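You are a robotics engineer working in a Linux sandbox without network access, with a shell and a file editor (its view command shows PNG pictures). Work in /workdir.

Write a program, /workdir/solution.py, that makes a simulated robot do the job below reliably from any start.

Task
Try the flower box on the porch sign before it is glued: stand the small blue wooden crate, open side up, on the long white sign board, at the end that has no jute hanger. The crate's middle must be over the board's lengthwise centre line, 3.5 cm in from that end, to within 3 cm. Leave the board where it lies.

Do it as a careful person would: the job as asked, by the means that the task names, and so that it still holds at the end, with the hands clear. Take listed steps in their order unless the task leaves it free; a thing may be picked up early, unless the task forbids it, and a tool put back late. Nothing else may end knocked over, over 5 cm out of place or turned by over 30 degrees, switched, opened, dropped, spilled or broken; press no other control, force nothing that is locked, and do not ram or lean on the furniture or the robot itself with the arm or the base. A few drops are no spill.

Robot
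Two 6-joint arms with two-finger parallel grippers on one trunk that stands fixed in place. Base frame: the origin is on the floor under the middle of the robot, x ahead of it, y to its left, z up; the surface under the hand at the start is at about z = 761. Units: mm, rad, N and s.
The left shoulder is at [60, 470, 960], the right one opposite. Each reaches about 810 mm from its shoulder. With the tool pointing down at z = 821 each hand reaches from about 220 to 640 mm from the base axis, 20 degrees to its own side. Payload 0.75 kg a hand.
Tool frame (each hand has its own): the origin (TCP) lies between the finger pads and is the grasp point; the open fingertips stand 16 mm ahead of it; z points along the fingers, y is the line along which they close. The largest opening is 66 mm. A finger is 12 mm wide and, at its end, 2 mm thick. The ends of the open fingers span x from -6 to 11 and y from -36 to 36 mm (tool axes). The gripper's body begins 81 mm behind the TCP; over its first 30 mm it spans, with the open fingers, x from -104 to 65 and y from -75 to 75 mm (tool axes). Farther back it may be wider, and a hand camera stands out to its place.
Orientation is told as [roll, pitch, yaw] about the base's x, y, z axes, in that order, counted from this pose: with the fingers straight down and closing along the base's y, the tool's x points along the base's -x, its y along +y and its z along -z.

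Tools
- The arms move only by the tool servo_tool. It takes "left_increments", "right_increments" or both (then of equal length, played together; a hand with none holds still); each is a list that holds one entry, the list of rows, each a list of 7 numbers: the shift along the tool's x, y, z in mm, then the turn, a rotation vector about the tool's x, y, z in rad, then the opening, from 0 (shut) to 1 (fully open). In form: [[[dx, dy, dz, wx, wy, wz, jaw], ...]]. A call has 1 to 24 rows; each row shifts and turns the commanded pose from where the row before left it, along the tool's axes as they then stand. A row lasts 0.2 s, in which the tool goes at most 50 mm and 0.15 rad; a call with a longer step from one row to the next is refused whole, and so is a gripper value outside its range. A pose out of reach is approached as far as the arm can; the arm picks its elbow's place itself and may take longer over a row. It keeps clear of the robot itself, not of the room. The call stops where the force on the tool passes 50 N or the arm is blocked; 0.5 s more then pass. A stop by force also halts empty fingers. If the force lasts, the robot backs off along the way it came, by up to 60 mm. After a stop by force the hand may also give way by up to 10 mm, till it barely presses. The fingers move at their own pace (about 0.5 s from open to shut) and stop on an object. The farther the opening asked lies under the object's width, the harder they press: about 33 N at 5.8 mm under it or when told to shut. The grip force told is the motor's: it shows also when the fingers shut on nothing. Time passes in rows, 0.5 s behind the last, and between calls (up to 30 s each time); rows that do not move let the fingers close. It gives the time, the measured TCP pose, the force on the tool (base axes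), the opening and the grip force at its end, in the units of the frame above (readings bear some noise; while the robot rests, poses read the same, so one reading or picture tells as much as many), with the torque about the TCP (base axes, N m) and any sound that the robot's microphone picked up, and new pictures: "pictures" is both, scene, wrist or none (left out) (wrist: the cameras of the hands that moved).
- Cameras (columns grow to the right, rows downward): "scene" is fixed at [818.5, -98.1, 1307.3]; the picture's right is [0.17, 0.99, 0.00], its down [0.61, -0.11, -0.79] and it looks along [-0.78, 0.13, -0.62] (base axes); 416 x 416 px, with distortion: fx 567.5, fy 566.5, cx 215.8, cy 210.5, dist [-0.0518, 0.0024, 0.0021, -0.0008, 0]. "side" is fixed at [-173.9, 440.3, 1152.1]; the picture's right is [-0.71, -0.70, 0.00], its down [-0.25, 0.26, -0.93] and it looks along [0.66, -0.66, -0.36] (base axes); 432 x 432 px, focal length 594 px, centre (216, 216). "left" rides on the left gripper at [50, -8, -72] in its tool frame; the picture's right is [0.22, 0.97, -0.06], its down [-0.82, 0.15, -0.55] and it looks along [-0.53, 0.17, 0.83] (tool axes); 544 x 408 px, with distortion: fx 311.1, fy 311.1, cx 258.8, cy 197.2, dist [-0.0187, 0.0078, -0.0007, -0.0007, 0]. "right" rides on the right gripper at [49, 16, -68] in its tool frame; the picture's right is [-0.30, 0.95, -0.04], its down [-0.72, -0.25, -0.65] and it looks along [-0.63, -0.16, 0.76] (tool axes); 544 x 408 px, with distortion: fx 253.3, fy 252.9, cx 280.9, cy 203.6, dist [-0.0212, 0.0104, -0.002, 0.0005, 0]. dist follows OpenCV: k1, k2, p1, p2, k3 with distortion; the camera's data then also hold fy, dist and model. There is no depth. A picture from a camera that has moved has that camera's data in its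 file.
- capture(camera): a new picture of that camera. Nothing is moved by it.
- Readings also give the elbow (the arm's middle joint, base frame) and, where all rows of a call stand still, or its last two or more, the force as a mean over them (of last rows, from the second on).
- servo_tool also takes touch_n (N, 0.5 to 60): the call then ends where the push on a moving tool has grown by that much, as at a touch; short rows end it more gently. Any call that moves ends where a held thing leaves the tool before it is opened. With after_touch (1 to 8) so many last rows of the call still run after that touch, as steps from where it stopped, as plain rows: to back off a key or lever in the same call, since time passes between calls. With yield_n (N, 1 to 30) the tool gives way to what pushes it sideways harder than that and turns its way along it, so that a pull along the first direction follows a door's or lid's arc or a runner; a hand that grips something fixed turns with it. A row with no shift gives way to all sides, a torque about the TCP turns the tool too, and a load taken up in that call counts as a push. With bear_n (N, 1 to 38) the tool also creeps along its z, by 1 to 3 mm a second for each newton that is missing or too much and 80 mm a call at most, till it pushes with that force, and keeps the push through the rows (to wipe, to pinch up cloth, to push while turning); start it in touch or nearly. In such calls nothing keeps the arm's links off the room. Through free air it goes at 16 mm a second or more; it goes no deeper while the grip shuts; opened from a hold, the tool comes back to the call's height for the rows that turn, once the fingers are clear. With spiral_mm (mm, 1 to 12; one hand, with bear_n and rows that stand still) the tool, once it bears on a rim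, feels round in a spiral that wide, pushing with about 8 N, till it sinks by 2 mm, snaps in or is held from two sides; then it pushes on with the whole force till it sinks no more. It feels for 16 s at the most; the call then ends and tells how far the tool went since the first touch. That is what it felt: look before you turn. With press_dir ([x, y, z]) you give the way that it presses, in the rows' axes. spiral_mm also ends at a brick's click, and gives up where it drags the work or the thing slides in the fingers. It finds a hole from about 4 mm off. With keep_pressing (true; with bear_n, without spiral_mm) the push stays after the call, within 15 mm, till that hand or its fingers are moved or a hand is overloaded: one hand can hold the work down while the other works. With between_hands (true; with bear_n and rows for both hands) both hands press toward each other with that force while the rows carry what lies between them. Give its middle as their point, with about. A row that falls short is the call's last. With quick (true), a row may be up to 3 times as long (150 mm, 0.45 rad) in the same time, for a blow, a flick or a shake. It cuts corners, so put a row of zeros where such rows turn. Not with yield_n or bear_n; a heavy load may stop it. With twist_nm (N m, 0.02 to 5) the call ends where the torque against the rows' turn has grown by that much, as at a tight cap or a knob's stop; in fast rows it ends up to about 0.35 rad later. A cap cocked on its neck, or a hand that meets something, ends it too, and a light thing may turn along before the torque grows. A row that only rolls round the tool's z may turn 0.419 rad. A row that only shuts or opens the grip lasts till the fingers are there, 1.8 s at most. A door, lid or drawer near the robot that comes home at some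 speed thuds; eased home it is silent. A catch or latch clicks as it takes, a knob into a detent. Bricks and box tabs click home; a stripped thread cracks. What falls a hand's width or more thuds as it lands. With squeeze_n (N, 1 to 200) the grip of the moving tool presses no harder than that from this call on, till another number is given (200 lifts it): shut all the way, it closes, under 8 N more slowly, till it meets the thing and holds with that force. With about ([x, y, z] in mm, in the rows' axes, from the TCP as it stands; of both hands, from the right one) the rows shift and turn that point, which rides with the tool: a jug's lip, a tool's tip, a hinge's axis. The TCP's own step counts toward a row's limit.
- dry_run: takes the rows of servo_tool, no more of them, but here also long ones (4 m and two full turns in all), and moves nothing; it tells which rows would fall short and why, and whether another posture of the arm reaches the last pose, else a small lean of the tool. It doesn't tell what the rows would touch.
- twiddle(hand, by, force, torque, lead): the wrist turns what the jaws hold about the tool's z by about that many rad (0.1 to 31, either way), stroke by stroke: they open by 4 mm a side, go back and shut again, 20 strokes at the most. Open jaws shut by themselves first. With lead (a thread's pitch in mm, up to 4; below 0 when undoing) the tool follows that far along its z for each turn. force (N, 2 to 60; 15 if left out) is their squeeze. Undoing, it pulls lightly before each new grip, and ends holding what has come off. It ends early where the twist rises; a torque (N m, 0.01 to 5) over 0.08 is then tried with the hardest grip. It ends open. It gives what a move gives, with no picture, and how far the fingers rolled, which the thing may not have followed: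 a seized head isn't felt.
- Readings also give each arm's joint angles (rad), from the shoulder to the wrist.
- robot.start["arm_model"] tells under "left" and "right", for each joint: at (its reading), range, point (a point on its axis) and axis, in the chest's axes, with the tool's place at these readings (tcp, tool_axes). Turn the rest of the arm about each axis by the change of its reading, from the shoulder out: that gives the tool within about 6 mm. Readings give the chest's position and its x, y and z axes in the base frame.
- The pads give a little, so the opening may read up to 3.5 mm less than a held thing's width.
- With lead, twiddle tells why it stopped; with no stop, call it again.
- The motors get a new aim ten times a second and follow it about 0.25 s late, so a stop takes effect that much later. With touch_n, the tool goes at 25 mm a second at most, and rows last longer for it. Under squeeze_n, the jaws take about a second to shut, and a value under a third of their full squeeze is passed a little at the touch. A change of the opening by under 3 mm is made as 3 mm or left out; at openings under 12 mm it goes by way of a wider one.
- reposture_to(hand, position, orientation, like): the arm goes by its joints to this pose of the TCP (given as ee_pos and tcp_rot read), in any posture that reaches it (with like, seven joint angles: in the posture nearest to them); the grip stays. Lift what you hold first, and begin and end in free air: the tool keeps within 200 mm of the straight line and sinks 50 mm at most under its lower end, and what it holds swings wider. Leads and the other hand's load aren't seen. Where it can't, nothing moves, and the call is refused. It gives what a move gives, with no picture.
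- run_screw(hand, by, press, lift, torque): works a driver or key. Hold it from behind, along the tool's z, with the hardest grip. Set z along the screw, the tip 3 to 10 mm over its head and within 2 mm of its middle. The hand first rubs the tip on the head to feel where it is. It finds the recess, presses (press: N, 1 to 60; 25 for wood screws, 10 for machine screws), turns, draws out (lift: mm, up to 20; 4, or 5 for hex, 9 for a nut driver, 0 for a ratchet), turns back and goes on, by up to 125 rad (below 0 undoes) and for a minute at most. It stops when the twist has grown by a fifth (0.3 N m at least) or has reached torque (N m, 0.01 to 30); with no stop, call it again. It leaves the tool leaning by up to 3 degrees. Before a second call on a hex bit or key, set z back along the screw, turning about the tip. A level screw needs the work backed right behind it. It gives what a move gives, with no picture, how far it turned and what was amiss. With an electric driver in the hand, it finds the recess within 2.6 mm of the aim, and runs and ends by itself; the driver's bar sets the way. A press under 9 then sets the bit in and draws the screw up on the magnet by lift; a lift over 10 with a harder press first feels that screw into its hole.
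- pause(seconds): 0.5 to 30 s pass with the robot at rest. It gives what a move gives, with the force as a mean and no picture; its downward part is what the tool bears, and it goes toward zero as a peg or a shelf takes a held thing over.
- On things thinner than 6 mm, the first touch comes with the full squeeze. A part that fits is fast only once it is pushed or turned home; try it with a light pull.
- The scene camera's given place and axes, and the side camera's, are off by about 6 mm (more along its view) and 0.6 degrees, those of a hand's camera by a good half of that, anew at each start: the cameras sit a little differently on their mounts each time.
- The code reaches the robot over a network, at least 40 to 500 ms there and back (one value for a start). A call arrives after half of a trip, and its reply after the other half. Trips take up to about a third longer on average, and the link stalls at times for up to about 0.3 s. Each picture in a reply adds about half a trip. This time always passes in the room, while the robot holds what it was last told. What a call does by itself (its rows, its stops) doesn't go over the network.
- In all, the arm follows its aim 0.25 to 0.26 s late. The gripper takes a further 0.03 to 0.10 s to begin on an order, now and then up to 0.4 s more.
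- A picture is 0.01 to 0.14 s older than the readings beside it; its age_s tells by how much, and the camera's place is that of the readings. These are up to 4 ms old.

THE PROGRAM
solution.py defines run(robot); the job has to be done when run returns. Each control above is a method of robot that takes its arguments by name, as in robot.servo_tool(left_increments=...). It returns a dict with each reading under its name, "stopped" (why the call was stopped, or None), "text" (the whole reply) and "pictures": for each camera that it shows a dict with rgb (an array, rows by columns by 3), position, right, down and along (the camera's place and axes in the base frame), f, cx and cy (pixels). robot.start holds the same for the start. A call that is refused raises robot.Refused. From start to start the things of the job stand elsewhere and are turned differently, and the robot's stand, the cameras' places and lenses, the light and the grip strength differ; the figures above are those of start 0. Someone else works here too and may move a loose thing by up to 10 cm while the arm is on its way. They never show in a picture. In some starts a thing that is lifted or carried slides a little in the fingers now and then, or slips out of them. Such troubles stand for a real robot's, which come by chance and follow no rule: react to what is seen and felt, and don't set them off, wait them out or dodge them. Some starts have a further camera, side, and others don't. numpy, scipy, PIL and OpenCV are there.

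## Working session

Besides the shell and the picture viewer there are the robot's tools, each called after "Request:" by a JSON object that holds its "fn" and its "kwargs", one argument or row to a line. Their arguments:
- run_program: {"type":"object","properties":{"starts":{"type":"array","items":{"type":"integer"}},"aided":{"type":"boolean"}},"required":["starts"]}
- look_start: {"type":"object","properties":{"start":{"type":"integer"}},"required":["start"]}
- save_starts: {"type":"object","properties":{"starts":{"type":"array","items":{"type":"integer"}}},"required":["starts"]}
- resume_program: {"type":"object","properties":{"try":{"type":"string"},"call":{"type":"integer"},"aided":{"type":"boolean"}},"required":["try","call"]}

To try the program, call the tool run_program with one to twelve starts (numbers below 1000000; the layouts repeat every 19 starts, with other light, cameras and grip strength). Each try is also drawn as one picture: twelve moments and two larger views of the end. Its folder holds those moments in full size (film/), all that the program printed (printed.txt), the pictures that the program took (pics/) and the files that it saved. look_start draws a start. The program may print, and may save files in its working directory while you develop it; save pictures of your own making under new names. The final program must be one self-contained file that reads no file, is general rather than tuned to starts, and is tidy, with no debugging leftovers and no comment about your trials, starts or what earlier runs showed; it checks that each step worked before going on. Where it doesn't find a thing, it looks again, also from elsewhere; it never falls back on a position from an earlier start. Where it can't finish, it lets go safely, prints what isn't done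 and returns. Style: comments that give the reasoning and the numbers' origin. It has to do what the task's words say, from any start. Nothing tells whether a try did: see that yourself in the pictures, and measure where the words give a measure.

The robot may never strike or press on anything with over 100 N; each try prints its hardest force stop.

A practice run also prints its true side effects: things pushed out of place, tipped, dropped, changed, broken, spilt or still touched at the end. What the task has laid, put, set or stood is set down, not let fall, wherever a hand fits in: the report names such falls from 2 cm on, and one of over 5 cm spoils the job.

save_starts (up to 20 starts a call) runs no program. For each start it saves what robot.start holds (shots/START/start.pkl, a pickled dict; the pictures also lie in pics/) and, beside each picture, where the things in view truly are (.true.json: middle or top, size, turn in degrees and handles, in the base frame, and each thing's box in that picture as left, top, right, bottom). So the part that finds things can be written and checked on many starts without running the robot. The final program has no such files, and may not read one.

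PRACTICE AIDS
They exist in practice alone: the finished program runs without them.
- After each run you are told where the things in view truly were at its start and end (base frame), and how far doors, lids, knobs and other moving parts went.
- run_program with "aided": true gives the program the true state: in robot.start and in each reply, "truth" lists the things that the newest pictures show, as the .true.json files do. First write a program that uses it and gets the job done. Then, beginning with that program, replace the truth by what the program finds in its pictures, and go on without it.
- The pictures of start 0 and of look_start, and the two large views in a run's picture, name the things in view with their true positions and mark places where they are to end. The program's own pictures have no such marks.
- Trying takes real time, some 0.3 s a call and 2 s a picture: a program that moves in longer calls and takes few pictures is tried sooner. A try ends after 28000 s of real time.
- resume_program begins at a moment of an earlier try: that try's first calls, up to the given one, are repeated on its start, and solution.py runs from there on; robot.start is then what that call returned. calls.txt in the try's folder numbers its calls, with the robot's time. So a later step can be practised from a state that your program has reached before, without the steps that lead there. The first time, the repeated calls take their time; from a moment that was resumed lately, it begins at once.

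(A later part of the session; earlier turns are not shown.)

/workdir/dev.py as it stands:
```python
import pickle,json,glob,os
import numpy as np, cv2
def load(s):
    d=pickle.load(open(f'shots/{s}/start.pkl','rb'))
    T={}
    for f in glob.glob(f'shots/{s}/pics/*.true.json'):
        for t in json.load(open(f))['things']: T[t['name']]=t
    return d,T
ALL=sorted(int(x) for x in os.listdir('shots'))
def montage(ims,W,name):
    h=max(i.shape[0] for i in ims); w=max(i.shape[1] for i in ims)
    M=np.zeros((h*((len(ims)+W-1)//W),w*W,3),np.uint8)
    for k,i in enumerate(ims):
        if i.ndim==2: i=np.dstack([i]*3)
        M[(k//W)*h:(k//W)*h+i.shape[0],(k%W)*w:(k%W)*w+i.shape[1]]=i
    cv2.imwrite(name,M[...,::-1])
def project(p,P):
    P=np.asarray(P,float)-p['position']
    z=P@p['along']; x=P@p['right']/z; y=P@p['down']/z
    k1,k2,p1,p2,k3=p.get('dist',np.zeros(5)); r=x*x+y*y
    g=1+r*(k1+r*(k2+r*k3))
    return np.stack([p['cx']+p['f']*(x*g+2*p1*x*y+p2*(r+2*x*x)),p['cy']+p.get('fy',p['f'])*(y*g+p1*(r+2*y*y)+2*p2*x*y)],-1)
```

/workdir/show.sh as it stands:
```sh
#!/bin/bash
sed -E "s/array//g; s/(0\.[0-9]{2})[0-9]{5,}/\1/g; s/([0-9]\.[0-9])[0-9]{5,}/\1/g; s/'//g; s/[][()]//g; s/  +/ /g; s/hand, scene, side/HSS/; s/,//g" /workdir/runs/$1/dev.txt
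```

Request:
{"fn": "run_program", "kwargs": {
  "starts": [2,6,7,8,11,12,13,14,15,16,17,18],
  "aided": true
}}

```text
start 2: the program ran to its end; ended at 84 s after 64 calls; force stops 0; side effects: none; picture: runs/007_start2/film.png
truly, at the start (base frame, mm): small crate middle [283.0, -119.0, 789.0], turned -94.0 degrees; sign board foot end top [374.0, 70.0, 758.0], turned -94.0 degrees; number three middle [535.0, 136.0, 756.0], turned -6.0 degrees; tealight switch middle [559.0, 207.0, 761.0], slid to 0.0 (shut 0.0, open 6.0); battery tealight middle [579.0, 208.0, 770.0], turned -78.0 degrees; sign board middle [392.0, 334.0, 757.0], turned -94.0 degrees; number seven middle [553.0, 21.0, 757.0], turned -11.0 degrees; lantern ring middle [541.0, 370.0, 889.0], turned to -0.0 degrees (shut -95.0, open 95.0); number four middle [469.0, -86.0, 756.0], turned -37.0 degrees; glue gun plug middle [401.0, -459.0, 820.0], turned 176.0 degrees; small lantern middle [541.0, 370.0, 814.0], turned -111.0 degrees; small hook middle [538.0, -115.0, 777.0], turned -145.0 degrees; hot glue stick middle [540.0, -313.0, 758.0], turned -2.0 degrees; glue gun cord middle [462.0, -425.0, 759.0]; tool drawer middle [415.0, -56.0, 652.0], slid to 0.0 (shut 0.0, open 320.0); hot glue stick middle [705.0, -423.0, 903.0], turned 18.0 degrees
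truly, at the end (base frame, mm): small crate middle [373.0, 69.0, 794.0], turned -4.0 degrees; sign board foot end top [374.0, 70.0, 758.0], turned -94.0 degrees; glue gun plug middle [401.0, -459.0, 820.0], turned 176.0 degrees; sign board middle [392.0, 334.0, 757.0], turned -94.0 degrees; glue gun cord middle [462.0, -425.0, 759.0]; lantern door middle [509.0, 381.0, 799.0], turned to 0.0 degrees (shut 0.0, open 130.0); small lantern middle [541.0, 370.0, 814.0], turned -111.0 degrees; paint dish middle [562.0, 468.0, 766.0], turned -94.0 degrees; hot glue stick middle [540.0, -313.0, 758.0], turned -2.0 degrees
truly, parts that move: tealight switch slides from 0 (shut) to 6 (open) mm: 0 at the start, 0 to 0 on the way, 0 at the end; lantern ring turns from -95 (shut) to 95 (open) degrees: -0 at the start, -0 to -0 on the way, -0 at the end; tool drawer slides from 0 (shut) to 320 (open) mm: 0 at the start, 0 to 0 on the way, 0 at the end; lantern door turns from 0 (shut) to 130 (open) degrees: 0 at the start, 0 to 0 on the way, 0 at the end
Done: the crate stands on the board, 4 mm from its mark.

start 6: the program ran to its end; ended at 156 s after 114 calls; force stops 0; side effects: none; picture: runs/007_start6/film.png
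truly, at the start (base frame, mm): small crate middle [405.0, -113.0, 790.0], turned -86.0 degrees; sign board foot end top [352.0, 134.0, 759.0], turned -86.0 degrees; number three middle [524.0, 202.0, 758.0], turned 24.0 degrees; number seven middle [536.0, 78.0, 757.0], turned -50.0 degrees; battery tealight middle [502.0, 280.0, 771.0], turned -88.0 degrees; small hook middle [500.0, -104.0, 780.0], turned -125.0 degrees; number four middle [578.0, 13.0, 757.0], turned 19.0 degrees; lantern ring middle [518.0, 412.0, 890.0], turned to -0.0 degrees (shut -95.0, open 95.0); hot glue stick middle [568.0, -222.0, 759.0], turned 6.0 degrees; sign board middle [334.0, 398.0, 758.0], turned -86.0 degrees; glue gun cord middle [505.0, -344.0, 760.0]; small lantern middle [518.0, 412.0, 815.0], turned -110.0 degrees; lantern door middle [486.0, 422.0, 800.0], turned to 0.0 degrees (shut 0.0, open 130.0); hot glue stick middle [746.0, -309.0, 904.0], turned 26.0 degrees
truly, at the end (base frame, mm): small crate middle [362.0, 146.0, 795.0], turned 4.0 degrees; sign board foot end top [352.0, 134.0, 759.0], turned -86.0 degrees; lantern ring middle [518.0, 412.0, 890.0], turned to -0.0 degrees (shut -95.0, open 95.0); sign board middle [334.0, 398.0, 758.0], turned -86.0 degrees; lantern door middle [486.0, 422.0, 800.0], turned to 0.0 degrees (shut 0.0, open 130.0); small lantern middle [518.0, 412.0, 815.0], turned -110.0 degrees; paint dish middle [484.0, 554.0, 767.0], turned -86.0 degrees; glue gun cord middle [505.0, -344.0, 760.0]; battery tealight middle [502.0, 280.0, 771.0], turned -88.0 degrees; jute hanger middle [311.0, 744.0, 757.0]
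truly, parts that move: lantern ring turns from -95 (shut) to 95 (open) degrees: -0 at the start, -0 to -0 on the way, -0 at the end; lantern door turns from 0 (shut) to 130 (open) degrees: 0 at the start, 0 to 0 on the way, 0 at the end; tealight switch slides from 0 (shut) to 6 (open) mm: 0 at the start, 0 to 0 on the way, 0 at the end
Done: the crate stands on the board, 10 mm from its mark.

start 7: the program ran to its end; ended at 95 s after 60 calls; force stops 0; side effects: none; picture: runs/007_start7/film.png
truly, at the start (base frame, mm): small crate middle [351.0, -75.0, 803.0], turned -88.0 degrees; sign board foot end top [447.0, 111.0, 772.0], turned -88.0 degrees; small hook middle [574.0, -100.0, 791.0], turned -85.0 degrees; glue gun plug middle [529.0, -412.0, 834.0], turned -178.0 degrees; glue gun cord middle [585.0, -372.0, 773.0]; hot glue stick middle [652.0, -253.0, 772.0], turned 4.0 degrees; tool drawer middle [501.0, -10.0, 666.0], slid to 0.0 (shut 0.0, open 320.0); number seven middle [596.0, 105.0, 771.0], turned 41.0 degrees; number four middle [640.0, -18.0, 771.0], turned -2.0 degrees; sign board middle [438.0, 376.0, 771.0], turned -88.0 degrees; lantern ring middle [616.0, 386.0, 903.0], turned to -0.0 degrees (shut -95.0, open 95.0); lantern door middle [592.0, 363.0, 813.0], turned to 0.0 degrees (shut 0.0, open 130.0); battery tealight middle [646.0, 276.0, 784.0], turned -97.0 degrees; number three middle [677.0, 164.0, 770.0], turned -10.0 degrees; small lantern middle [616.0, 386.0, 828.0], turned -50.0 degrees
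truly, at the end (base frame, mm): small crate middle [447.0, 104.0, 808.0], turned 1.0 degrees; sign board foot end top [447.0, 111.0, 772.0], turned -88.0 degrees; glue gun plug middle [529.0, -412.0, 834.0], turned -178.0 degrees; sign board middle [438.0, 375.0, 771.0], turned -88.0 degrees; lantern door middle [592.0, 363.0, 813.0], turned to 0.0 degrees (shut 0.0, open 130.0); small lantern middle [616.0, 386.0, 828.0], turned -50.0 degrees; paint dish middle [593.0, 526.0, 780.0], turned -88.0 degrees; glue gun cord middle [585.0, -372.0, 773.0]
truly, parts that move: tool drawer slides from 0 (shut) to 320 (open) mm: 0 at the start, 0 to 0 on the way, 0 at the end; lantern ring turns from -95 (shut) to 95 (open) degrees: -0 at the start, -0 to -0 on the way, -0 at the end; lantern door turns from 0 (shut) to 130 (open) degrees: 0 at the start, 0 to 0 on the way, 0 at the end; tealight switch slides from 0 (shut) to 6 (open) mm: 0 at the start, 0 to 0 on the way, 0 at the end
Done: the crate stands on the board, 4 mm from its mark.

start 8: the program ran to its end; ended at 152 s after 134 calls; force stops 0; side effects: none; picture: runs/007_start8/film.png
truly, at the start (base frame, mm): small crate middle [388.0, -175.0, 801.0], turned -95.0 degrees; sign board foot end top [415.0, 86.0, 769.0], turned -95.0 degrees; small hook middle [516.0, -173.0, 790.0], turned -65.0 degrees; number four middle [532.0, -74.0, 768.0], turned -37.0 degrees; glue gun plug middle [433.0, -443.0, 832.0], turned 175.0 degrees; hot glue stick middle [574.0, -300.0, 770.0], turned -3.0 degrees; glue gun cord middle [493.0, -410.0, 770.0]; number three middle [586.0, 121.0, 768.0], turned -1.0 degrees; battery tealight middle [552.0, 246.0, 782.0], turned -78.0 degrees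; sign board middle [438.0, 350.0, 769.0], turned -95.0 degrees; tool drawer middle [454.0, -41.0, 664.0], slid to 0.0 (shut 0.0, open 320.0); number seven middle [633.0, 19.0, 768.0], turned 33.0 degrees; lantern ring middle [632.0, 308.0, 901.0], turned to -0.0 degrees (shut -95.0, open 95.0); lantern door middle [600.0, 320.0, 810.0], turned to 0.0 degrees (shut 0.0, open 130.0); small lantern middle [632.0, 308.0, 826.0], turned -114.0 degrees; hot glue stick middle [737.0, -413.0, 914.0], turned 17.0 degrees
truly, at the end (base frame, mm): small crate middle [412.0, 77.0, 806.0], turned -7.0 degrees; sign board foot end top [415.0, 93.0, 769.0], turned -95.0 degrees; glue gun plug middle [433.0, -443.0, 832.0], turned 175.0 degrees; sign board middle [439.0, 357.0, 769.0], turned -95.0 degrees; glue gun cord middle [493.0, -410.0, 770.0]; lantern ring middle [632.0, 308.0, 901.0], turned to -0.0 degrees (shut -95.0, open 95.0); paint dish middle [610.0, 480.0, 778.0], turned -95.0 degrees; tealight switch middle [532.0, 244.0, 772.0], slid to 0.0 (shut 0.0, open 6.0)
truly, parts that move: tool drawer slides from 0 (shut) to 320 (open) mm: 0 at the start, 0 to 0 on the way, 0 at the end; lantern ring turns from -95 (shut) to 95 (open) degrees: -0 at the start, -0 to -0 on the way, -0 at the end; lantern door turns from 0 (shut) to 130 (open) degrees: 0 at the start, 0 to 0 on the way, 0 at the end; glue gun switch slides from 0 (shut) to 9 (open) mm: 0 at the start, 0 to 0 on the way, 0 at the end; tealight switch slides from 0 (shut) to 6 (open) mm: 0 at the start, 0 to 0 on the way, 0 at the end
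The crate slipped or the arm was held up; setting it down.
Done: the crate stands on the board, 6 mm from its mark.

start 11: the program ran to its end; ended at 115 s after 80 calls; force stops 0; side effects: none; picture: runs/007_start11/film.png
truly, at the start (base frame, mm): small crate middle [351.0, -235.0, 787.0], turned -93.0 degrees; sign board foot end top [354.0, 45.0, 756.0], turned -93.0 degrees; glue gun plug middle [389.0, -483.0, 819.0], turned 177.0 degrees; small hook middle [448.0, -183.0, 775.0], turned -109.0 degrees; glue gun cord middle [449.0, -448.0, 757.0]; hot glue stick middle [526.0, -335.0, 757.0], turned -1.0 degrees; number three middle [520.0, 141.0, 755.0], turned 32.0 degrees; lantern ring middle [530.0, 323.0, 888.0], turned to -0.0 degrees (shut -95.0, open 95.0); number seven middle [540.0, -4.0, 755.0], turned -48.0 degrees; number four middle [477.0, -90.0, 755.0], turned -18.0 degrees; battery tealight middle [545.0, 210.0, 769.0], turned -100.0 degrees; sign board middle [368.0, 310.0, 755.0], turned -93.0 degrees; lantern door middle [497.0, 330.0, 797.0], turned to 0.0 degrees (shut 0.0, open 130.0); small lantern middle [530.0, 323.0, 813.0], turned -106.0 degrees; glue gun switch middle [671.0, -431.0, 789.0], slid to 0.0 (shut 0.0, open 9.0); hot glue gun middle [758.0, -420.0, 833.0], turned 19.0 degrees
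truly, at the end (base frame, mm): small crate middle [352.0, 38.0, 792.0], turned -4.0 degrees; sign board foot end top [354.0, 45.0, 756.0], turned -93.0 degrees; glue gun plug middle [389.0, -483.0, 819.0], turned 177.0 degrees; glue gun cord middle [449.0, -448.0, 757.0]; sign board middle [368.0, 310.0, 755.0], turned -93.0 degrees; lantern door middle [497.0, 330.0, 797.0], turned to 0.0 degrees (shut 0.0, open 130.0); small lantern middle [530.0, 323.0, 813.0], turned -106.0 degrees; paint dish middle [536.0, 446.0, 765.0], turned -93.0 degrees; hot glue stick middle [526.0, -335.0, 757.0], turned -1.0 degrees; small hook middle [448.0, -183.0, 775.0], turned -109.0 degrees
truly, parts that move: lantern ring turns from -95 (shut) to 95 (open) degrees: -0 at the start, -0 to -0 on the way, -0 at the end; lantern door turns from 0 (shut) to 130 (open) degrees: 0 at the start, 0 to 0 on the way, 0 at the end; glue gun switch slides from 0 (shut) to 9 (open) mm: 0 at the start, 0 to 0 on the way, 0 at the end; tealight switch slides from 0 (shut) to 6 (open) mm: 0 at the start, 0 to 0 on the way, 0 at the end
No hold on the crate; looking again.
Done: the crate stands on the board, 4 mm from its mark.

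start 12: the program ran to its end; ended at 98 s after 61 calls; force stops 0; side effects: none; picture: runs/007_start12/film.png
truly, at the start (base frame, mm): small crate middle [332.0, -21.0, 793.0], turned -88.0 degrees; sign board foot end top [407.0, 161.0, 762.0], turned -88.0 degrees; lantern ring middle [552.0, 390.0, 893.0], turned to -0.0 degrees (shut -95.0, open 95.0); small lantern middle [552.0, 390.0, 818.0], turned -131.0 degrees; lantern door middle [526.0, 411.0, 802.0], turned to 0.0 degrees (shut 0.0, open 130.0); sign board middle [398.0, 426.0, 761.0], turned -88.0 degrees; small hook middle [557.0, -80.0, 784.0], turned -110.0 degrees; battery tealight middle [598.0, 315.0, 774.0], turned -132.0 degrees; number four middle [598.0, -3.0, 760.0], turned 16.0 degrees; number three middle [622.0, 224.0, 761.0], turned 49.0 degrees; glue gun plug middle [487.0, -361.0, 824.0], turned -178.0 degrees; hot glue stick middle [611.0, -202.0, 762.0], turned 4.0 degrees; glue gun cord middle [544.0, -322.0, 763.0]; paint dish middle [554.0, 576.0, 770.0], turned -88.0 degrees; glue stick stub middle [661.0, 494.0, 762.0], turned 39.0 degrees
truly, at the end (base frame, mm): small crate middle [405.0, 159.0, 798.0], turned 2.0 degrees; sign board foot end top [407.0, 161.0, 762.0], turned -88.0 degrees; sign board middle [398.0, 426.0, 761.0], turned -88.0 degrees; glue gun plug middle [487.0, -361.0, 824.0], turned -178.0 degrees; lantern ring middle [552.0, 390.0, 893.0], turned to -0.0 degrees (shut -95.0, open 95.0); small lantern middle [552.0, 390.0, 818.0], turned -131.0 degrees; paint dish middle [554.0, 576.0, 770.0], turned -88.0 degrees; glue gun cord middle [544.0, -322.0, 763.0]
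truly, parts that move: lantern ring turns from -95 (shut) to 95 (open) degrees: -0 at the start, -0 to -0 on the way, -0 at the end; lantern door turns from 0 (shut) to 130 (open) degrees: 0 at the start, 0 to 0 on the way, 0 at the end
Done: the crate stands on the board, 2 mm from its mark.

start 13: the program ran to its end; ended at 159 s after 103 calls; force stops 0; side effects: none; picture: runs/007_start13/film.png
truly, at the start (base frame, mm): small crate middle [447.0, -153.0, 795.0], turned -84.0 degrees; sign board foot end top [426.0, 91.0, 764.0], turned -84.0 degrees; small hook middle [597.0, -171.0, 783.0], turned -100.0 degrees; glue gun plug middle [541.0, -426.0, 826.0], turned -174.0 degrees; sign board middle [400.0, 355.0, 763.0], turned -84.0 degrees; number three middle [570.0, 172.0, 762.0], turned 52.0 degrees; battery tealight middle [554.0, 293.0, 776.0], turned -114.0 degrees; lantern ring middle [592.0, 380.0, 895.0], turned to -0.0 degrees (shut -95.0, open 95.0); hot glue stick middle [654.0, -259.0, 764.0], turned 8.0 degrees; glue gun cord middle [594.0, -382.0, 765.0]; number seven middle [562.0, 54.0, 763.0], turned -6.0 degrees; lantern door middle [560.0, 390.0, 805.0], turned to 0.0 degrees (shut 0.0, open 130.0); small lantern middle [592.0, 380.0, 820.0], turned -109.0 degrees; number four middle [664.0, -14.0, 762.0], turned -53.0 degrees; paint dish middle [545.0, 514.0, 772.0], turned -84.0 degrees; hot glue stick middle [834.0, -340.0, 909.0], turned 28.0 degrees
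truly, at the end (base frame, mm): small crate middle [423.0, 86.0, 800.0], turned 7.0 degrees; sign board foot end top [426.0, 91.0, 764.0], turned -84.0 degrees; sign board middle [400.0, 355.0, 763.0], turned -84.0 degrees; glue gun plug middle [541.0, -426.0, 826.0], turned -174.0 degrees; lantern ring middle [592.0, 380.0, 895.0], turned to -0.0 degrees (shut -95.0, open 95.0); lantern door middle [560.0, 390.0, 805.0], turned to 0.0 degrees (shut 0.0, open 130.0); jute hanger middle [367.0, 699.0, 762.0]; paint dish middle [545.0, 514.0, 772.0], turned -84.0 degrees; small lantern middle [592.0, 380.0, 820.0], turned -109.0 degrees; tealight switch middle [537.0, 304.0, 767.0], slid to 0.0 (shut 0.0, open 6.0); battery tealight middle [554.0, 293.0, 776.0], turned -114.0 degrees; glue gun cord middle [594.0, -382.0, 765.0]
truly, parts that move: lantern ring turns from -95 (shut) to 95 (open) degrees: -0 at the start, -0 to -0 on the way, -0 at the end; lantern door turns from 0 (shut) to 130 (open) degrees: 0 at the start, 0 to 0 on the way, 0 at the end; tealight switch slides from 0 (shut) to 6 (open) mm: 0 at the start, 0 to 0 on the way, 0 at the end
Done: the crate stands on the board, 1 mm from its mark.

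start 14: the program ran to its end; ended at 92 s after 66 calls; force stops 0; side effects: none; picture: runs/007_start14/film.png
truly, at the start (base frame, mm): small crate middle [297.0, -264.0, 789.0], turned -94.0 degrees; sign board foot end top [329.0, 36.0, 758.0], turned -94.0 degrees; glue gun plug middle [353.0, -493.0, 820.0], turned 176.0 degrees; glue gun cord middle [414.0, -460.0, 759.0]; hot glue stick middle [493.0, -348.0, 758.0], turned -2.0 degrees; small hook middle [458.0, -195.0, 778.0], turned -97.0 degrees; hot glue stick middle [657.0, -459.0, 903.0], turned 18.0 degrees; number four middle [422.0, -107.0, 757.0], turned -61.0 degrees; number three middle [479.0, 75.0, 756.0], turned -4.0 degrees; number seven middle [509.0, -37.0, 756.0], turned 33.0 degrees; hot glue gun middle [724.0, -438.0, 835.0], turned 18.0 degrees; glue gun trigger middle [711.0, -442.0, 802.0], turned to -0.0 degrees (shut 0.0, open 24.0); battery tealight middle [518.0, 193.0, 770.0], turned -82.0 degrees; glue gun dock middle [704.0, -446.0, 794.0], turned 18.0 degrees; sign board middle [349.0, 300.0, 757.0], turned -94.0 degrees; lantern ring middle [546.0, 314.0, 889.0], turned to -0.0 degrees (shut -95.0, open 95.0)
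truly, at the end (base frame, mm): small crate middle [328.0, 37.0, 794.0], turned -6.0 degrees; sign board foot end top [329.0, 36.0, 758.0], turned -94.0 degrees; glue gun plug middle [353.0, -493.0, 820.0], turned 176.0 degrees; glue gun cord middle [414.0, -460.0, 759.0]; sign board middle [349.0, 300.0, 757.0], turned -94.0 degrees; lantern ring middle [546.0, 314.0, 889.0], turned to -0.0 degrees (shut -95.0, open 95.0); jute hanger middle [375.0, 645.0, 756.0]; paint dish middle [520.0, 432.0, 766.0], turned -94.0 degrees; lantern door middle [513.0, 306.0, 799.0], turned to 0.0 degrees (shut 0.0, open 130.0); hot glue stick middle [493.0, -348.0, 758.0], turned -2.0 degrees; small lantern middle [546.0, 314.0, 814.0], turned -79.0 degrees; hot glue stick middle [657.0, -459.0, 903.0], turned 18.0 degrees; small hook middle [458.0, -195.0, 778.0], turned -97.0 degrees
truly, parts that move: glue gun trigger turns from 0 (shut) to 24 (open) degrees: -0 at the start, -0 to -0 on the way, -0 at the end; lantern ring turns from -95 (shut) to 95 (open) degrees: -0 at the start, -0 to -0 on the way, -0 at the end; lantern door turns from 0 (shut) to 130 (open) degrees: 0 at the start, 0 to 0 on the way, 0 at the end; tealight switch slides from 0 (shut) to 6 (open) mm: 0 at the start, 0 to 0 on the way, 0 at the end
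Done: the crate stands on the board, 4 mm from its mark.

start 15: the program ran to its end; ended at 81 s after 65 calls; force stops 0; side effects: none; picture: runs/007_start15/film.png
truly, at the start (base frame, mm): small crate middle [355.0, -80.0, 803.0], turned -89.0 degrees; sign board foot end top [387.0, 113.0, 772.0], turned -89.0 degrees; lantern ring middle [592.0, 363.0, 904.0], turned to -0.0 degrees (shut -95.0, open 95.0); number three middle [517.0, 181.0, 771.0], turned -16.0 degrees; battery tealight middle [563.0, 255.0, 785.0], turned -53.0 degrees; lantern door middle [559.0, 369.0, 813.0], turned to 0.0 degrees (shut 0.0, open 130.0); sign board middle [381.0, 378.0, 771.0], turned -89.0 degrees; small lantern middle [592.0, 363.0, 829.0], turned -104.0 degrees; number seven middle [584.0, 125.0, 771.0], turned -21.0 degrees; small hook middle [560.0, -110.0, 792.0], turned -85.0 degrees; glue gun plug middle [464.0, -410.0, 835.0], turned -179.0 degrees; number four middle [589.0, 1.0, 771.0], turned 13.0 degrees; hot glue stick middle [588.0, -252.0, 773.0], turned 3.0 degrees; paint dish middle [538.0, 527.0, 781.0], turned -89.0 degrees; tool drawer middle [440.0, -8.0, 667.0], slid to 0.0 (shut 0.0, open 320.0); glue gun cord middle [520.0, -371.0, 773.0]
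truly, at the end (base frame, mm): small crate middle [389.0, 113.0, 808.0], turned -179.0 degrees; sign board foot end top [387.0, 113.0, 772.0], turned -89.0 degrees; glue gun plug middle [464.0, -410.0, 835.0], turned -179.0 degrees; sign board middle [381.0, 378.0, 771.0], turned -89.0 degrees; lantern ring middle [592.0, 363.0, 904.0], turned to -0.0 degrees (shut -95.0, open 95.0); glue gun cord middle [520.0, -371.0, 773.0]; paint dish middle [538.0, 527.0, 781.0], turned -89.0 degrees; small lantern middle [592.0, 363.0, 829.0], turned -104.0 degrees
truly, parts that move: lantern ring turns from -95 (shut) to 95 (open) degrees: -0 at the start, -0 to -0 on the way, -0 at the end; lantern door turns from 0 (shut) to 130 (open) degrees: 0 at the start, 0 to 0 on the way, 0 at the end; tool drawer slides from 0 (shut) to 320 (open) mm: 0 at the start, 0 to 0 on the way, 0 at the end; tealight switch slides from 0 (shut) to 6 (open) mm: 0 at the start, 0 to 0 on the way, 0 at the end
Done: the crate stands on the board, 4 mm from its mark.

start 16: the program ran to its end; ended at 113 s after 82 calls; force stops 0; side effects: none; picture: runs/007_start16/film.png
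truly, at the start (base frame, mm): small crate middle [255.0, -19.0, 794.0], turned -92.0 degrees; sign board foot end top [347.0, 123.0, 763.0], turned -92.0 degrees; small hook middle [459.0, -93.0, 785.0], turned -121.0 degrees; lantern ring middle [543.0, 409.0, 895.0], turned to -0.0 degrees (shut -95.0, open 95.0); battery tealight middle [478.0, 301.0, 776.0], turned -67.0 degrees; sign board middle [354.0, 388.0, 762.0], turned -92.0 degrees; lantern door middle [513.0, 394.0, 804.0], turned to 0.0 degrees (shut 0.0, open 130.0); number four middle [467.0, 20.0, 762.0], turned 4.0 degrees; number three middle [504.0, 170.0, 762.0], turned -4.0 degrees; small lantern middle [543.0, 409.0, 820.0], turned -67.0 degrees; hot glue stick middle [528.0, -252.0, 764.0], turned 0.0 degrees; glue gun plug middle [395.0, -403.0, 826.0], turned 178.0 degrees; tool drawer middle [393.0, -1.0, 658.0], slid to 0.0 (shut 0.0, open 320.0); glue gun cord middle [453.0, -367.0, 764.0]; paint dish middle [519.0, 528.0, 772.0], turned -92.0 degrees; paint dish middle [614.0, 525.0, 772.0], turned -92.0 degrees
truly, at the end (base frame, mm): small crate middle [342.0, 115.0, 799.0], turned -2.0 degrees; sign board foot end top [347.0, 123.0, 763.0], turned -92.0 degrees; glue gun plug middle [395.0, -403.0, 826.0], turned 178.0 degrees; sign board middle [354.0, 388.0, 762.0], turned -92.0 degrees; glue gun cord middle [453.0, -367.0, 764.0]; lantern door middle [513.0, 394.0, 804.0], turned to 0.0 degrees (shut 0.0, open 130.0); small lantern middle [543.0, 409.0, 820.0], turned -67.0 degrees; paint dish middle [519.0, 528.0, 772.0], turned -92.0 degrees; battery tealight middle [478.0, 301.0, 776.0], turned -67.0 degrees; hot glue stick middle [528.0, -252.0, 764.0], turned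 0.0 degrees
truly, parts that move: lantern ring turns from -95 (shut) to 95 (open) degrees: -0 at the start, -0 to -0 on the way, -0 at the end; lantern door turns from 0 (shut) to 130 (open) degrees: 0 at the start, 0 to 0 on the way, 0 at the end; tool drawer slides from 0 (shut) to 320 (open) mm: 0 at the start, 0 to 0 on the way, 0 at the end; tealight switch slides from 0 (shut) to 6 (open) mm: 0 at the start, 0 to 0 on the way, 0 at the end
No hold on the crate; looking again.
Done: the crate stands on the board, 5 mm from its mark.

start 17: the program ran to its end; ended at 123 s after 73 calls; force stops 0; side effects: none; picture: runs/007_start17/film.png
truly, at the start (base frame, mm): small crate middle [289.0, -78.0, 800.0], turned -87.0 degrees; sign board foot end top [378.0, 106.0, 769.0], turned -87.0 degrees; number three middle [543.0, 163.0, 768.0], turned 7.0 degrees; tealight switch middle [531.0, 254.0, 772.0], slid to 0.0 (shut 0.0, open 6.0); number seven middle [501.0, 37.0, 768.0], turned -50.0 degrees; battery tealight middle [551.0, 252.0, 782.0], turned -89.0 degrees; sign board middle [365.0, 370.0, 768.0], turned -87.0 degrees; lantern door middle [521.0, 389.0, 810.0], turned to 0.0 degrees (shut 0.0, open 130.0); small lantern middle [553.0, 379.0, 826.0], turned -110.0 degrees; number four middle [591.0, -5.0, 768.0], turned 27.0 degrees; glue gun plug middle [466.0, -416.0, 832.0], turned -177.0 degrees; small hook middle [608.0, -126.0, 790.0], turned -59.0 degrees; hot glue stick middle [588.0, -255.0, 770.0], turned 5.0 degrees; glue gun cord middle [522.0, -376.0, 770.0]; paint dish middle [518.0, 522.0, 778.0], turned -87.0 degrees
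truly, at the end (base frame, mm): small crate middle [391.0, 102.0, 805.0], turned 0.0 degrees; sign board foot end top [378.0, 106.0, 769.0], turned -87.0 degrees; glue gun plug middle [466.0, -416.0, 832.0], turned -177.0 degrees; sign board middle [365.0, 370.0, 768.0], turned -87.0 degrees; lantern door middle [521.0, 389.0, 810.0], turned to 0.0 degrees (shut 0.0, open 130.0); small lantern middle [553.0, 379.0, 826.0], turned -110.0 degrees; paint dish middle [518.0, 522.0, 778.0], turned -87.0 degrees; glue gun cord middle [522.0, -376.0, 770.0]; jute hanger middle [349.0, 716.0, 767.0]; paint dish middle [613.0, 527.0, 778.0], turned -87.0 degrees
truly, parts that move: tealight switch slides from 0 (shut) to 6 (open) mm: 0 at the start, 0 to 0 on the way, 0 at the end; lantern door turns from 0 (shut) to 130 (open) degrees: 0 at the start, 0 to 0 on the way, 0 at the end; tool drawer slides from 0 (shut) to 320 (open) mm: 0 at the start, 0 to 0 on the way, 0 at the end; lantern ring turns from -95 (shut) to 95 (open) degrees: -0 at the start, -0 to -0 on the way, -0 at the end
Done: the crate stands on the board, 9 mm from its mark.

start 18: the program ran to its end; ended at 104 s after 70 calls; force stops 0; side effects: none; picture: runs/007_start18/film.png
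truly, at the start (base frame, mm): small crate middle [381.0, -33.0, 799.0], turned -84.0 degrees; sign board foot end top [392.0, 186.0, 768.0], turned -84.0 degrees; tealight switch middle [481.0, 325.0, 770.0], slid to 0.0 (shut 0.0, open 6.0); battery tealight middle [498.0, 335.0, 780.0], turned -52.0 degrees; lantern door middle [552.0, 422.0, 808.0], turned to 0.0 degrees (shut 0.0, open 130.0); small hook middle [556.0, -64.0, 788.0], turned -45.0 degrees; small lantern middle [570.0, 450.0, 824.0], turned -35.0 degrees; sign board middle [366.0, 450.0, 767.0], turned -84.0 degrees; number seven middle [513.0, 127.0, 766.0], turned -47.0 degrees; number three middle [591.0, 259.0, 766.0], turned 49.0 degrees; number four middle [599.0, 116.0, 766.0], turned -28.0 degrees; hot glue stick middle [621.0, -163.0, 768.0], turned 8.0 degrees; glue gun cord middle [562.0, -286.0, 769.0]; paint dish middle [511.0, 610.0, 776.0], turned -84.0 degrees
truly, at the end (base frame, mm): small crate middle [390.0, 181.0, 804.0], turned -174.0 degrees; sign board foot end top [392.0, 186.0, 768.0], turned -84.0 degrees; sign board middle [366.0, 450.0, 767.0], turned -84.0 degrees; lantern door middle [552.0, 422.0, 808.0], turned to 0.0 degrees (shut 0.0, open 130.0); small lantern middle [570.0, 450.0, 824.0], turned -35.0 degrees; tealight switch middle [481.0, 325.0, 770.0], slid to 0.0 (shut 0.0, open 6.0); battery tealight middle [498.0, 335.0, 780.0], turned -52.0 degrees; paint dish middle [511.0, 610.0, 776.0], turned -84.0 degrees
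truly, parts that move: tealight switch slides from 0 (shut) to 6 (open) mm: 0 at the start, 0 to 0 on the way, 0 at the end; lantern door turns from 0 (shut) to 130 (open) degrees: 0 at the start, 0 to 0 on the way, 0 at the end
Done: the crate stands on the board, 1 mm from its mark.
```

```bash
cd /workdir && ./show.sh 007_start8 | sed 's/ dtype=float32//g' | sed -n '/plan/,$p'
```

```text
 plan False 2.4 right 0 10. -5.2 89.4 <365 -16 766 @174.3> 724
 12 22s park l 275 472 1059 Fz 4.8 w 65.9 TRUE 388 -175 765 @-95 t0
 13 26s take_hold r 369 -106 944 Fz -4.4 w 56.0 TRUE 388 -175 765 @-95 t0
 see HSS <387 -178 765 @84.7> 0.98 -1.1 -2.9 -1.8
 17 28s take_hold r 384 -99 882 Fz 5.4 w 56.0 TRUE 388 -175 765 @-95 t0
 see HSS <387 -180 767 @84.8> 0.98 -2.1 -3.  -1.7
 21 30s take_hold r 395 -104 812 Fz 4.9 w 56.0 TRUE 388 -175 765 @-95 t0
 see HSS <386 -179 767 @84.8> 0.98 -1.6 -1.3 -1.4
 25 32s set_jaw r 396 -104 811 Fz 5.39 w 2.7 TRUE 389 -175 765 @-95 t0
 crowded False False False False False
 27 34s carry r 395 -112 823 Fz -8.0 w 2.7 TRUE 388 -184 776 @-95 t1
 28 35s carry r 396 -111 840 Fz -8.1 w 2.7 TRUE 389 -182 793 @-95 t2
 slid 0.0
 30 37s carry r 362 -71 845 Fz -7.0 w 2.7 TRUE 383 -140 790 @-72 t2
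 slid 0.015
 32 39s carry r 331 -41 847 Fz -4.7 w 2.7 TRUE 377 -96 791 @-50 t2
 slid 0.015
 34 40s carry r 311 -16 857 Fz -1.5 w 2.7 TRUE 375 -50 800 @-28 t3
 35 42s carry r 308 -16 846 Fz 3.1 w 2.7 TRUE 372 -50 789 @-27 t2
 slid 0.014
 37 43s carry r 292 -4 844 Fz 0.4 w 2.7 TRUE 365 -13 786 @-6 t1
 slid 0.015
 39 44s set_down r 292 -4 839 Fz 2.42 w 2.7 TRUE 364 -13 782 @-6 t1
 40 46s set_down r 293 -3 834 Fz 3.08 w 2.7 TRUE 365 -11 777 @-5 t1
 41 47s set_down r 294 -1 832 Fz 4.85 w 2.7 TRUE 366 -9 776 @-5 t1
 42 48s set_down r 293 -3 826 Fz 4.51 w 2.7 TRUE 365 -11 770 @-5 t1
 43 49s set_down r 293 -3 821 Fz 5.05 w 2.7 TRUE 365 -11 765 @-5 t1
 44 50s set_down r 293 -3 820 Fz 7.51 w 2.7 TRUE 365 -11 765 @-5 t0
 45 52s set_down r 294 -1 820 Fz 11.97 w 2.7 TRUE 366 -9 765 @-5 t0
 46 52s set_down r 293 -2 820 Fz 4.0 w 2.7 TRUE 365 -10 765 @-5 t0
 47 54s set_jaw r 292 -3 820 Fz 3.26 w 39.7 TRUE 365 -10 765 @-5 t0
 48 56s withdraw r 291 -9 914 Fz -9.3 w 39.7 TRUE 365 -10 765 @-5 t0
 49 58s withdraw r 292 -10 961 Fz -9.1 w 39.7 TRUE 365 -10 765 @-5 t0
 50 61s park r 269 -471 1058 Fz -8.8 w 39.7 TRUE 365 -10 765 @-5 t0
 see scene side <361 -8 768 @-5.3> 0.97 
 53 65s look_at r 286 -11 988 Fz -5.3 w 39.7 TRUE 365 -10 765 @-5 t0
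 see scene side hand <361 -11 766 @-5.2> 0.97 1.5 -3.5 -2.4
 board fixed 2.5 <405 47 771 @84.5> 15.8 2.5 0. 
 off 0.6 1.5
 board fixed 0.2 
 board hand 0.3 
 rim 2.7 1.7 2.1
 plan True 0.9 left 1 10. -5.2 -0.5 <408 81 771 @-5.7> 1722
 55 70s park r 268 -470 1053 Fz -9.6 w 39.7 TRUE 365 -10 765 @-5 t0
 56 74s take_hold l 344 31 939 Fz -4.3 w 56.0 TRUE 365 -10 765 @-5 t0
 see HSS <358 -15 764 @-5.3> 0.98 1.8 -1.7 -2.7
 60 76s take_hold l 353 16 881 Fz 5.4 w 56.0 TRUE 365 -10 765 @-5 t0
 see HSS <356 -11 765 @-5.3> 0.98 2.8 -1.  -3.6
 64 79s take_hold l 362 24 811 Fz 6.0 w 56.0 TRUE 365 -10 765 @-5 t0
 see HSS <359 -10 764 @174.7> 0.99 2.1 0.2 -3.1
 68 81s set_jaw l 362 24 809 Fz 3.81 w 3.0 TRUE 365 -14 765 @-5 t0
 crowded False False False False
 70 83s carry l 362 34 815 Fz -8.7 w 3.0 TRUE 364 -4 768 @-6 t3
 71 84s carry l 366 29 840 Fz -9.3 w 3.0 TRUE 369 -8 791 @-6 t2
 slid 0.0
 73 86s carry l 383 53 846 Fz -3.6 w 3.0 TRUE 382 15 765 @-6 t0
 slid 0.273
The crate slipped or the arm was held up; setting it down.
 75 87s set_down l 385 53 845 Fz -1.11 w 3.0 TRUE 384 15 765 @-6 t0
 76 88s set_down l 385 52 846 Fz 2.99 w 3.0 TRUE 384 14 765 @-6 t0
 77 89s set_down l 386 52 845 Fz 6.68 w 3.0 TRUE 385 13 765 @-6 t0
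 78 90s set_down l 387 50 845 Fz 8.9 w 3.0 TRUE 386 12 765 @-6 t0
 79 92s set_down l 388 49 845 Fz 12.35 w 3.2 TRUE 386 11 765 @-6 t0
 80 93s set_down l 388 48 845 Fz 14.11 w 3.2 TRUE 387 10 765 @-6 t0
 81 94s set_down l 390 47 845 Fz 18.4 w 3.2 TRUE 388 8 765 @-6 t0
 82 95s set_down l 390 48 845 Fz 9.1 w 3.0 TRUE 388 9 765 @-6 t1
 83 97s set_jaw l 387 50 840 Fz 4.48 w 39.1 TRUE 388 9 765 @-6 t0
 84 98s withdraw l 382 56 907 Fz -8.9 w 39.1 TRUE 388 9 765 @-6 t0
 85 100s withdraw l 382 59 961 Fz -8.7 w 39.1 TRUE 388 9 765 @-6 t0
 86 103s park l 272 471 1062 Fz 3.5 w 39.1 TRUE 388 9 765 @-6 t0
 see scene side <385 10 765 @-6.6> 0.98 
 89 106s look_at l 325 14 985 Fz -5.8 w 39.1 TRUE 388 9 765 @-6 t0
 see scene side hand <384 5 764 @-6.4> 0.98 3.1 -2.7 -2.4
 board fixed 2.6 <405 53 769 @83.5> 7.6 2.8 0. 
 off 0.8 8.9
 board fixed 0.1 
 board hand 2.0 
 off 3.6
 rim 2.5 1.8 2.5
 plan True 0.9 left 1 10. -6.4 0.7 <407 79 769 @-5.7> 2107
 91 110s take_hold l 372 40 946 Fz 6.8 w 56.0 TRUE 388 9 765 @-6 t0
 see HSS <382 4 765 @-6.1> 0.98 2.  -1.6 -2.6
 95 112s take_hold l 376 41 877 Fz 5.8 w 56.0 TRUE 388 9 765 @-6 t0
 see HSS <381 7 766 @-6.2> 0.99 2.6 -1.2 -3.3
 99 114s take_hold l 389 42 808 Fz 3.9 w 56.0 TRUE 388 9 765 @-6 t0
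 see HSS <381 9 765 @173.5> 0.99 2.5 0.4 -3.5
 103 117s set_jaw l 390 41 808 Fz 4.86 w 3.0 TRUE 388 3 765 @-6 t0
 crowded False False False
 105 118s carry l 388 51 820 Fz -6.8 w 3.0 TRUE 386 13 771 @-7 t2
 106 119s carry l 390 48 840 Fz -6.9 w 3.0 TRUE 388 11 790 @-7 t2
 slid 0.038
 108 121s carry l 398 80 842 Fz -4.2 w 3.0 TRUE 396 42 792 @-7 t2
 slid 0.038
 110 122s carry l 413 116 839 Fz -4.6 w 3.0 TRUE 412 77 790 @-6 t1
 slid 0.037
 see HSS <405 78 795 @-7.0> 0.99 0.8 1.6 -6.2
 shift -2.3 3.5 -25. 
 115 124s set_down l 412 118 835 Fz -4.52 w 3.0 TRUE 410 80 786 @-6 t1
 116 125s set_down l 411 118 832 Fz -3.67 w 3.0 TRUE 409 80 783 @-6 t1
 117 126s set_down l 411 118 831 Fz -1.93 w 3.0 TRUE 409 80 782 @-7 t1
 118 128s set_down l 412 118 829 Fz -0.03 w 3.0 TRUE 410 79 780 @-7 t2
 119 129s set_down l 412 118 827 Fz 1.5 w 3.0 TRUE 410 80 777 @-6 t2
 120 130s set_down l 413 117 827 Fz 3.44 w 3.0 TRUE 411 78 777 @-6 t2
 121 131s set_down l 412 118 824 Fz 5.05 w 3.0 TRUE 410 79 773 @-6 t2
 122 132s set_down l 413 117 820 Fz 6.68 w 3.0 TRUE 410 79 770 @-6 t2
 123 134s set_down l 414 117 817 Fz 8.02 w 3.0 TRUE 411 78 770 @-7 t1
 124 135s set_down l 414 116 817 Fz 13.04 w 3.0 TRUE 412 77 770 @-7 t1
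 125 136s set_down l 414 116 817 Fz 5.3 w 3.0 TRUE 412 77 770 @-7 t1
 126 137s set_jaw l 414 117 817 Fz 2.85 w 39.1 TRUE 412 77 770 @-7 t0
 127 139s withdraw l 408 124 914 Fz -9.6 w 39.1 TRUE 412 77 770 @-7 t0
 128 140s withdraw l 408 127 960 Fz -9.0 w 39.1 TRUE 412 77 770 @-7 t0
 129 143s park l 273 472 1063 Fz 4.8 w 39.1 TRUE 412 77 770 @-7 t0
 see scene side <406 77 767 @-6.8> 0.97 
 132 146s look_at l 372 79 986 Fz -6.9 w 39.1 TRUE 412 77 770 @-7 t0
 see scene side hand <407 70 765 @-6.6> 0.98 1.9 -1.1 -2.7
 board fixed 2.6 
 off 0.1
 board fixed 0.1 
 board hand 2.3 
 off 1.1
 rim 2.5 1.8 1.9
Done: the crate stands on the board 6 mm from its mark.
 134 152s park l 275 467 1060 Fz 3.8 w 39.1 TRUE 412 77 770 @-7 t0
```

View /workdir/runs/007_start8/film.png

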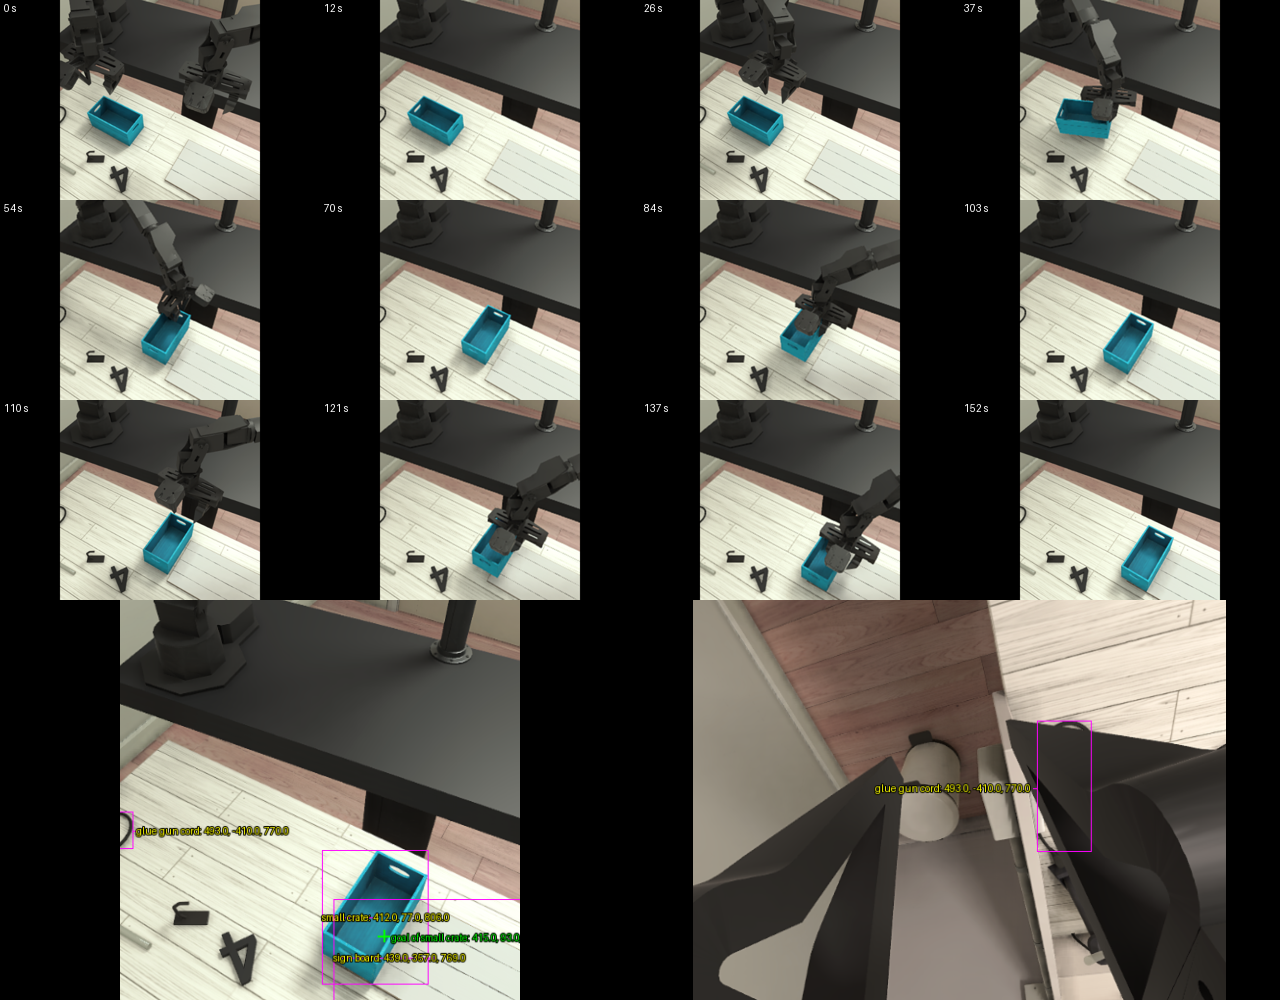

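```bash
cd /workdir && for s in 6 17; do ./show.sh 007_start$s | sed 's/ dtype=float32//g' | tail -42 | grep -v -e slid -e board -e ' off' ; echo; done; grep -h -c "" runs/007_*/dev.txt | tr '\n' ' '; for s in runs/007_*; do echo $s $(grep -h crowded $s/dev.txt | sed 's/True/T/g;s/False/./g;s/[ ,]//g;s/crowded//'); done
```

```text
 78 106s carry l 300 124 874 Fz -2.7 w 2.8 TRUE 343 69 826 @-43 t0
 80 108s carry l 288 132 873 Fz -3.4 w 2.8 TRUE 348 102 825 @-20 t1
 82 110s carry l 289 138 873 Fz -3.0 w 2.8 TRUE 356 134 824 @2 t1
 see HSS <359 134 828 @1.2> 0.98 -3.8 2.  -0.5
 shift 2.1 9.9 -68.9
 87 114s set_down l 291 144 869 Fz -3.62 w 2.8 TRUE 358 141 820 @3 t1
 88 115s set_down l 292 146 866 Fz -3.05 w 2.8 TRUE 359 143 817 @3 t1
 89 116s set_down l 292 146 863 Fz -1.02 w 2.8 TRUE 359 144 814 @3 t1
 90 118s set_down l 292 147 860 Fz 0.05 w 2.8 TRUE 359 145 812 @3 t1
 91 119s set_down l 293 147 859 Fz 2.61 w 2.8 TRUE 361 145 811 @3 t1
 92 120s set_down l 294 148 857 Fz 4.56 w 2.8 TRUE 362 146 808 @3 t2
 93 122s set_down l 294 148 854 Fz 6.3 w 2.8 TRUE 362 145 805 @3 t2
 94 123s set_down l 294 148 849 Fz 6.17 w 2.8 TRUE 362 146 800 @3 t2
 95 124s set_down l 294 148 844 Fz 5.74 w 2.8 TRUE 362 146 795 @3 t2
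 96 126s set_down l 294 148 839 Fz 5.75 w 2.8 TRUE 363 146 790 @3 t2
 97 127s set_down l 294 148 834 Fz 5.91 w 2.8 TRUE 363 146 785 @3 t2
 98 128s set_down l 294 149 829 Fz 5.82 w 2.8 TRUE 363 148 780 @3 t2
 99 130s set_down l 294 149 824 Fz 5.71 w 2.8 TRUE 363 148 775 @3 t2
 100 131s set_down l 295 150 818 Fz 5.6 w 2.8 TRUE 364 149 770 @4 t2
 101 133s set_down l 295 150 814 Fz 5.67 w 2.8 TRUE 364 149 766 @4 t2
 102 134s set_down l 293 149 809 Fz 5.63 w 2.8 TRUE 363 148 761 @4 t2
 103 135s set_down l 293 148 806 Fz 9.46 w 2.8 TRUE 363 147 759 @4 t1
 104 137s set_down l 294 146 806 Fz 16.86 w 2.8 TRUE 364 146 759 @4 t0
 105 138s set_down l 294 146 806 Fz 4.2 w 2.8 TRUE 363 146 759 @4 t2
 106 139s set_jaw l 292 149 804 Fz 2.08 w 39.6 TRUE 362 146 759 @4 t0
 107 142s withdraw l 283 147 908 Fz -10.5 w 39.6 TRUE 362 146 759 @4 t0
 108 143s withdraw l 279 142 961 Fz -9.4 w 39.6 TRUE 362 146 759 @4 t0
 109 147s park l 269 471 1057 Fz -9.9 w 39.6 TRUE 362 146 759 @4 t0
 see scene side <355 149 756 @3.0> 0.99 
 112 150s look_at l 346 143 983 Fz -5.6 w 39.6 TRUE 362 146 759 @4 t0
 see scene side hand <371 152 757 @2.9> 0.99 -4.5 3.1 0.6
 rim 3.8 2.8 2.3
 114 156s park l 273 466 1059 Fz 6.3 w 39.6 TRUE 362 146 759 @4 t0

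 38 63s carry l 288 52 842 Fz -4.1 w 3.0 TRUE 327 -9 797 @-53 t1
 40 66s carry l 292 72 841 Fz -5.5 w 3.0 TRUE 347 24 797 @-36 t0
 42 68s carry l 302 89 843 Fz -5.1 w 3.0 TRUE 369 60 798 @-19 t0
 44 71s carry l 316 104 840 Fz -3.9 w 3.0 TRUE 389 96 796 @-1 t0
 see HSS <389 98 796 @-2.0> 0.99 -1.3 1.3 2.1
 shift -0.7 5.9 -26.7
 49 76s set_down l 316 107 836 Fz -5.48 w 3.0 TRUE 390 100 792 @-1 t0
 50 78s set_down l 316 108 834 Fz -4.4 w 3.0 TRUE 390 101 789 @-1 t1
 51 79s set_down l 317 108 832 Fz -2.46 w 3.0 TRUE 390 101 787 @-1 t1
 52 81s set_down l 317 109 830 Fz -1.03 w 3.0 TRUE 390 102 785 @-1 t1
 53 82s set_down l 317 109 827 Fz 0.47 w 3.0 TRUE 390 102 782 @-1 t2
 54 84s set_down l 318 109 826 Fz 3.11 w 3.0 TRUE 391 101 781 @-1 t2
 55 86s set_down l 317 109 823 Fz 5.03 w 3.0 TRUE 391 102 778 @-1 t2
 56 87s set_down l 317 110 819 Fz 5.29 w 3.0 TRUE 391 102 774 @-1 t3
 57 89s set_down l 317 110 815 Fz 6.28 w 3.0 TRUE 391 102 769 @-1 t3
 58 90s set_down l 318 108 814 Fz 11.12 w 3.0 TRUE 392 102 769 @0 t1
 59 92s set_down l 317 109 814 Fz 2.3 w 3.0 TRUE 391 102 769 @0 t1
 60 94s set_jaw l 316 110 813 Fz 1.11 w 39.8 TRUE 391 102 769 @0 t0
 61 97s withdraw l 311 113 917 Fz -9.0 w 39.8 TRUE 391 102 769 @0 t0
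 62 98s withdraw l 310 112 961 Fz -7.9 w 39.8 TRUE 391 102 769 @0 t0
 63 102s park l 268 472 1058 Fz -7.8 w 39.8 TRUE 391 102 769 @0 t0
 see scene side None None None
 66 107s look_at r 277 -65 1022 Fz -8.0 w 66.0 TRUE 391 102 769 @0 t0
 see hand <351 107 775 @91.3> 0.98 -6.6 -0.1 -0. 
 68 111s park r 272 -468 1058 Fz 4.4 w 66.0 TRUE 391 102 769 @0 t0
 69 114s look_at l 342 105 999 Fz -6.0 w 39.8 TRUE 391 102 769 @0 t0
 see scene side hand None 0.50 None
 see scene side hand <397 101 765 @0.2> 0.99 -1.2 1.9 2.9
 rim 2.4 None 1.9
 73 122s park l 272 466 1058 Fz 4.2 w 39.8 TRUE 391 102 769 @0 t0

86 65 107 69 69 89 73 73 68 118 63 137 runs/007_start11 [.TT....]
runs/007_start12 [TTTT..]
runs/007_start13 [.TT..] [TT..]
runs/007_start14 [..TTTT..]
runs/007_start15 [......]
runs/007_start16 [TT.....]
runs/007_start17 [......]
runs/007_start18 [TTTTT.]
runs/007_start2 [T.....]
runs/007_start6 [T....] [.TTT.]
runs/007_start7 [.TT...]
runs/007_start8 [.....] [....] [...]
```

```bash
cd /workdir; ls runs/007_start17/pics/*.png | tail -12 | xargs -n1 basename | tr '\n' ' '; python3 - <<'EOF'
from dev import *
fs=sorted(glob.glob('runs/007_start17/pics/*.png'))[-9:]
ims=[]
for f in fs:
    i=cv2.imread(f)[...,::-1].copy(); cv2.putText(i,os.path.basename(f),(5,18),0,0.6,(255,0,0),2); ims.append(cv2.resize(i,None,fx=.75,fy=.75))
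montage(ims,3,'v.png')
EOF
```

```text
048_left.png 051_left.png 053_left.png 054_left.png 055_scene.png 056_side.png 077_scene.png 078_side.png 080_right.png 084_left.png 085_scene.png 086_side.png 
```

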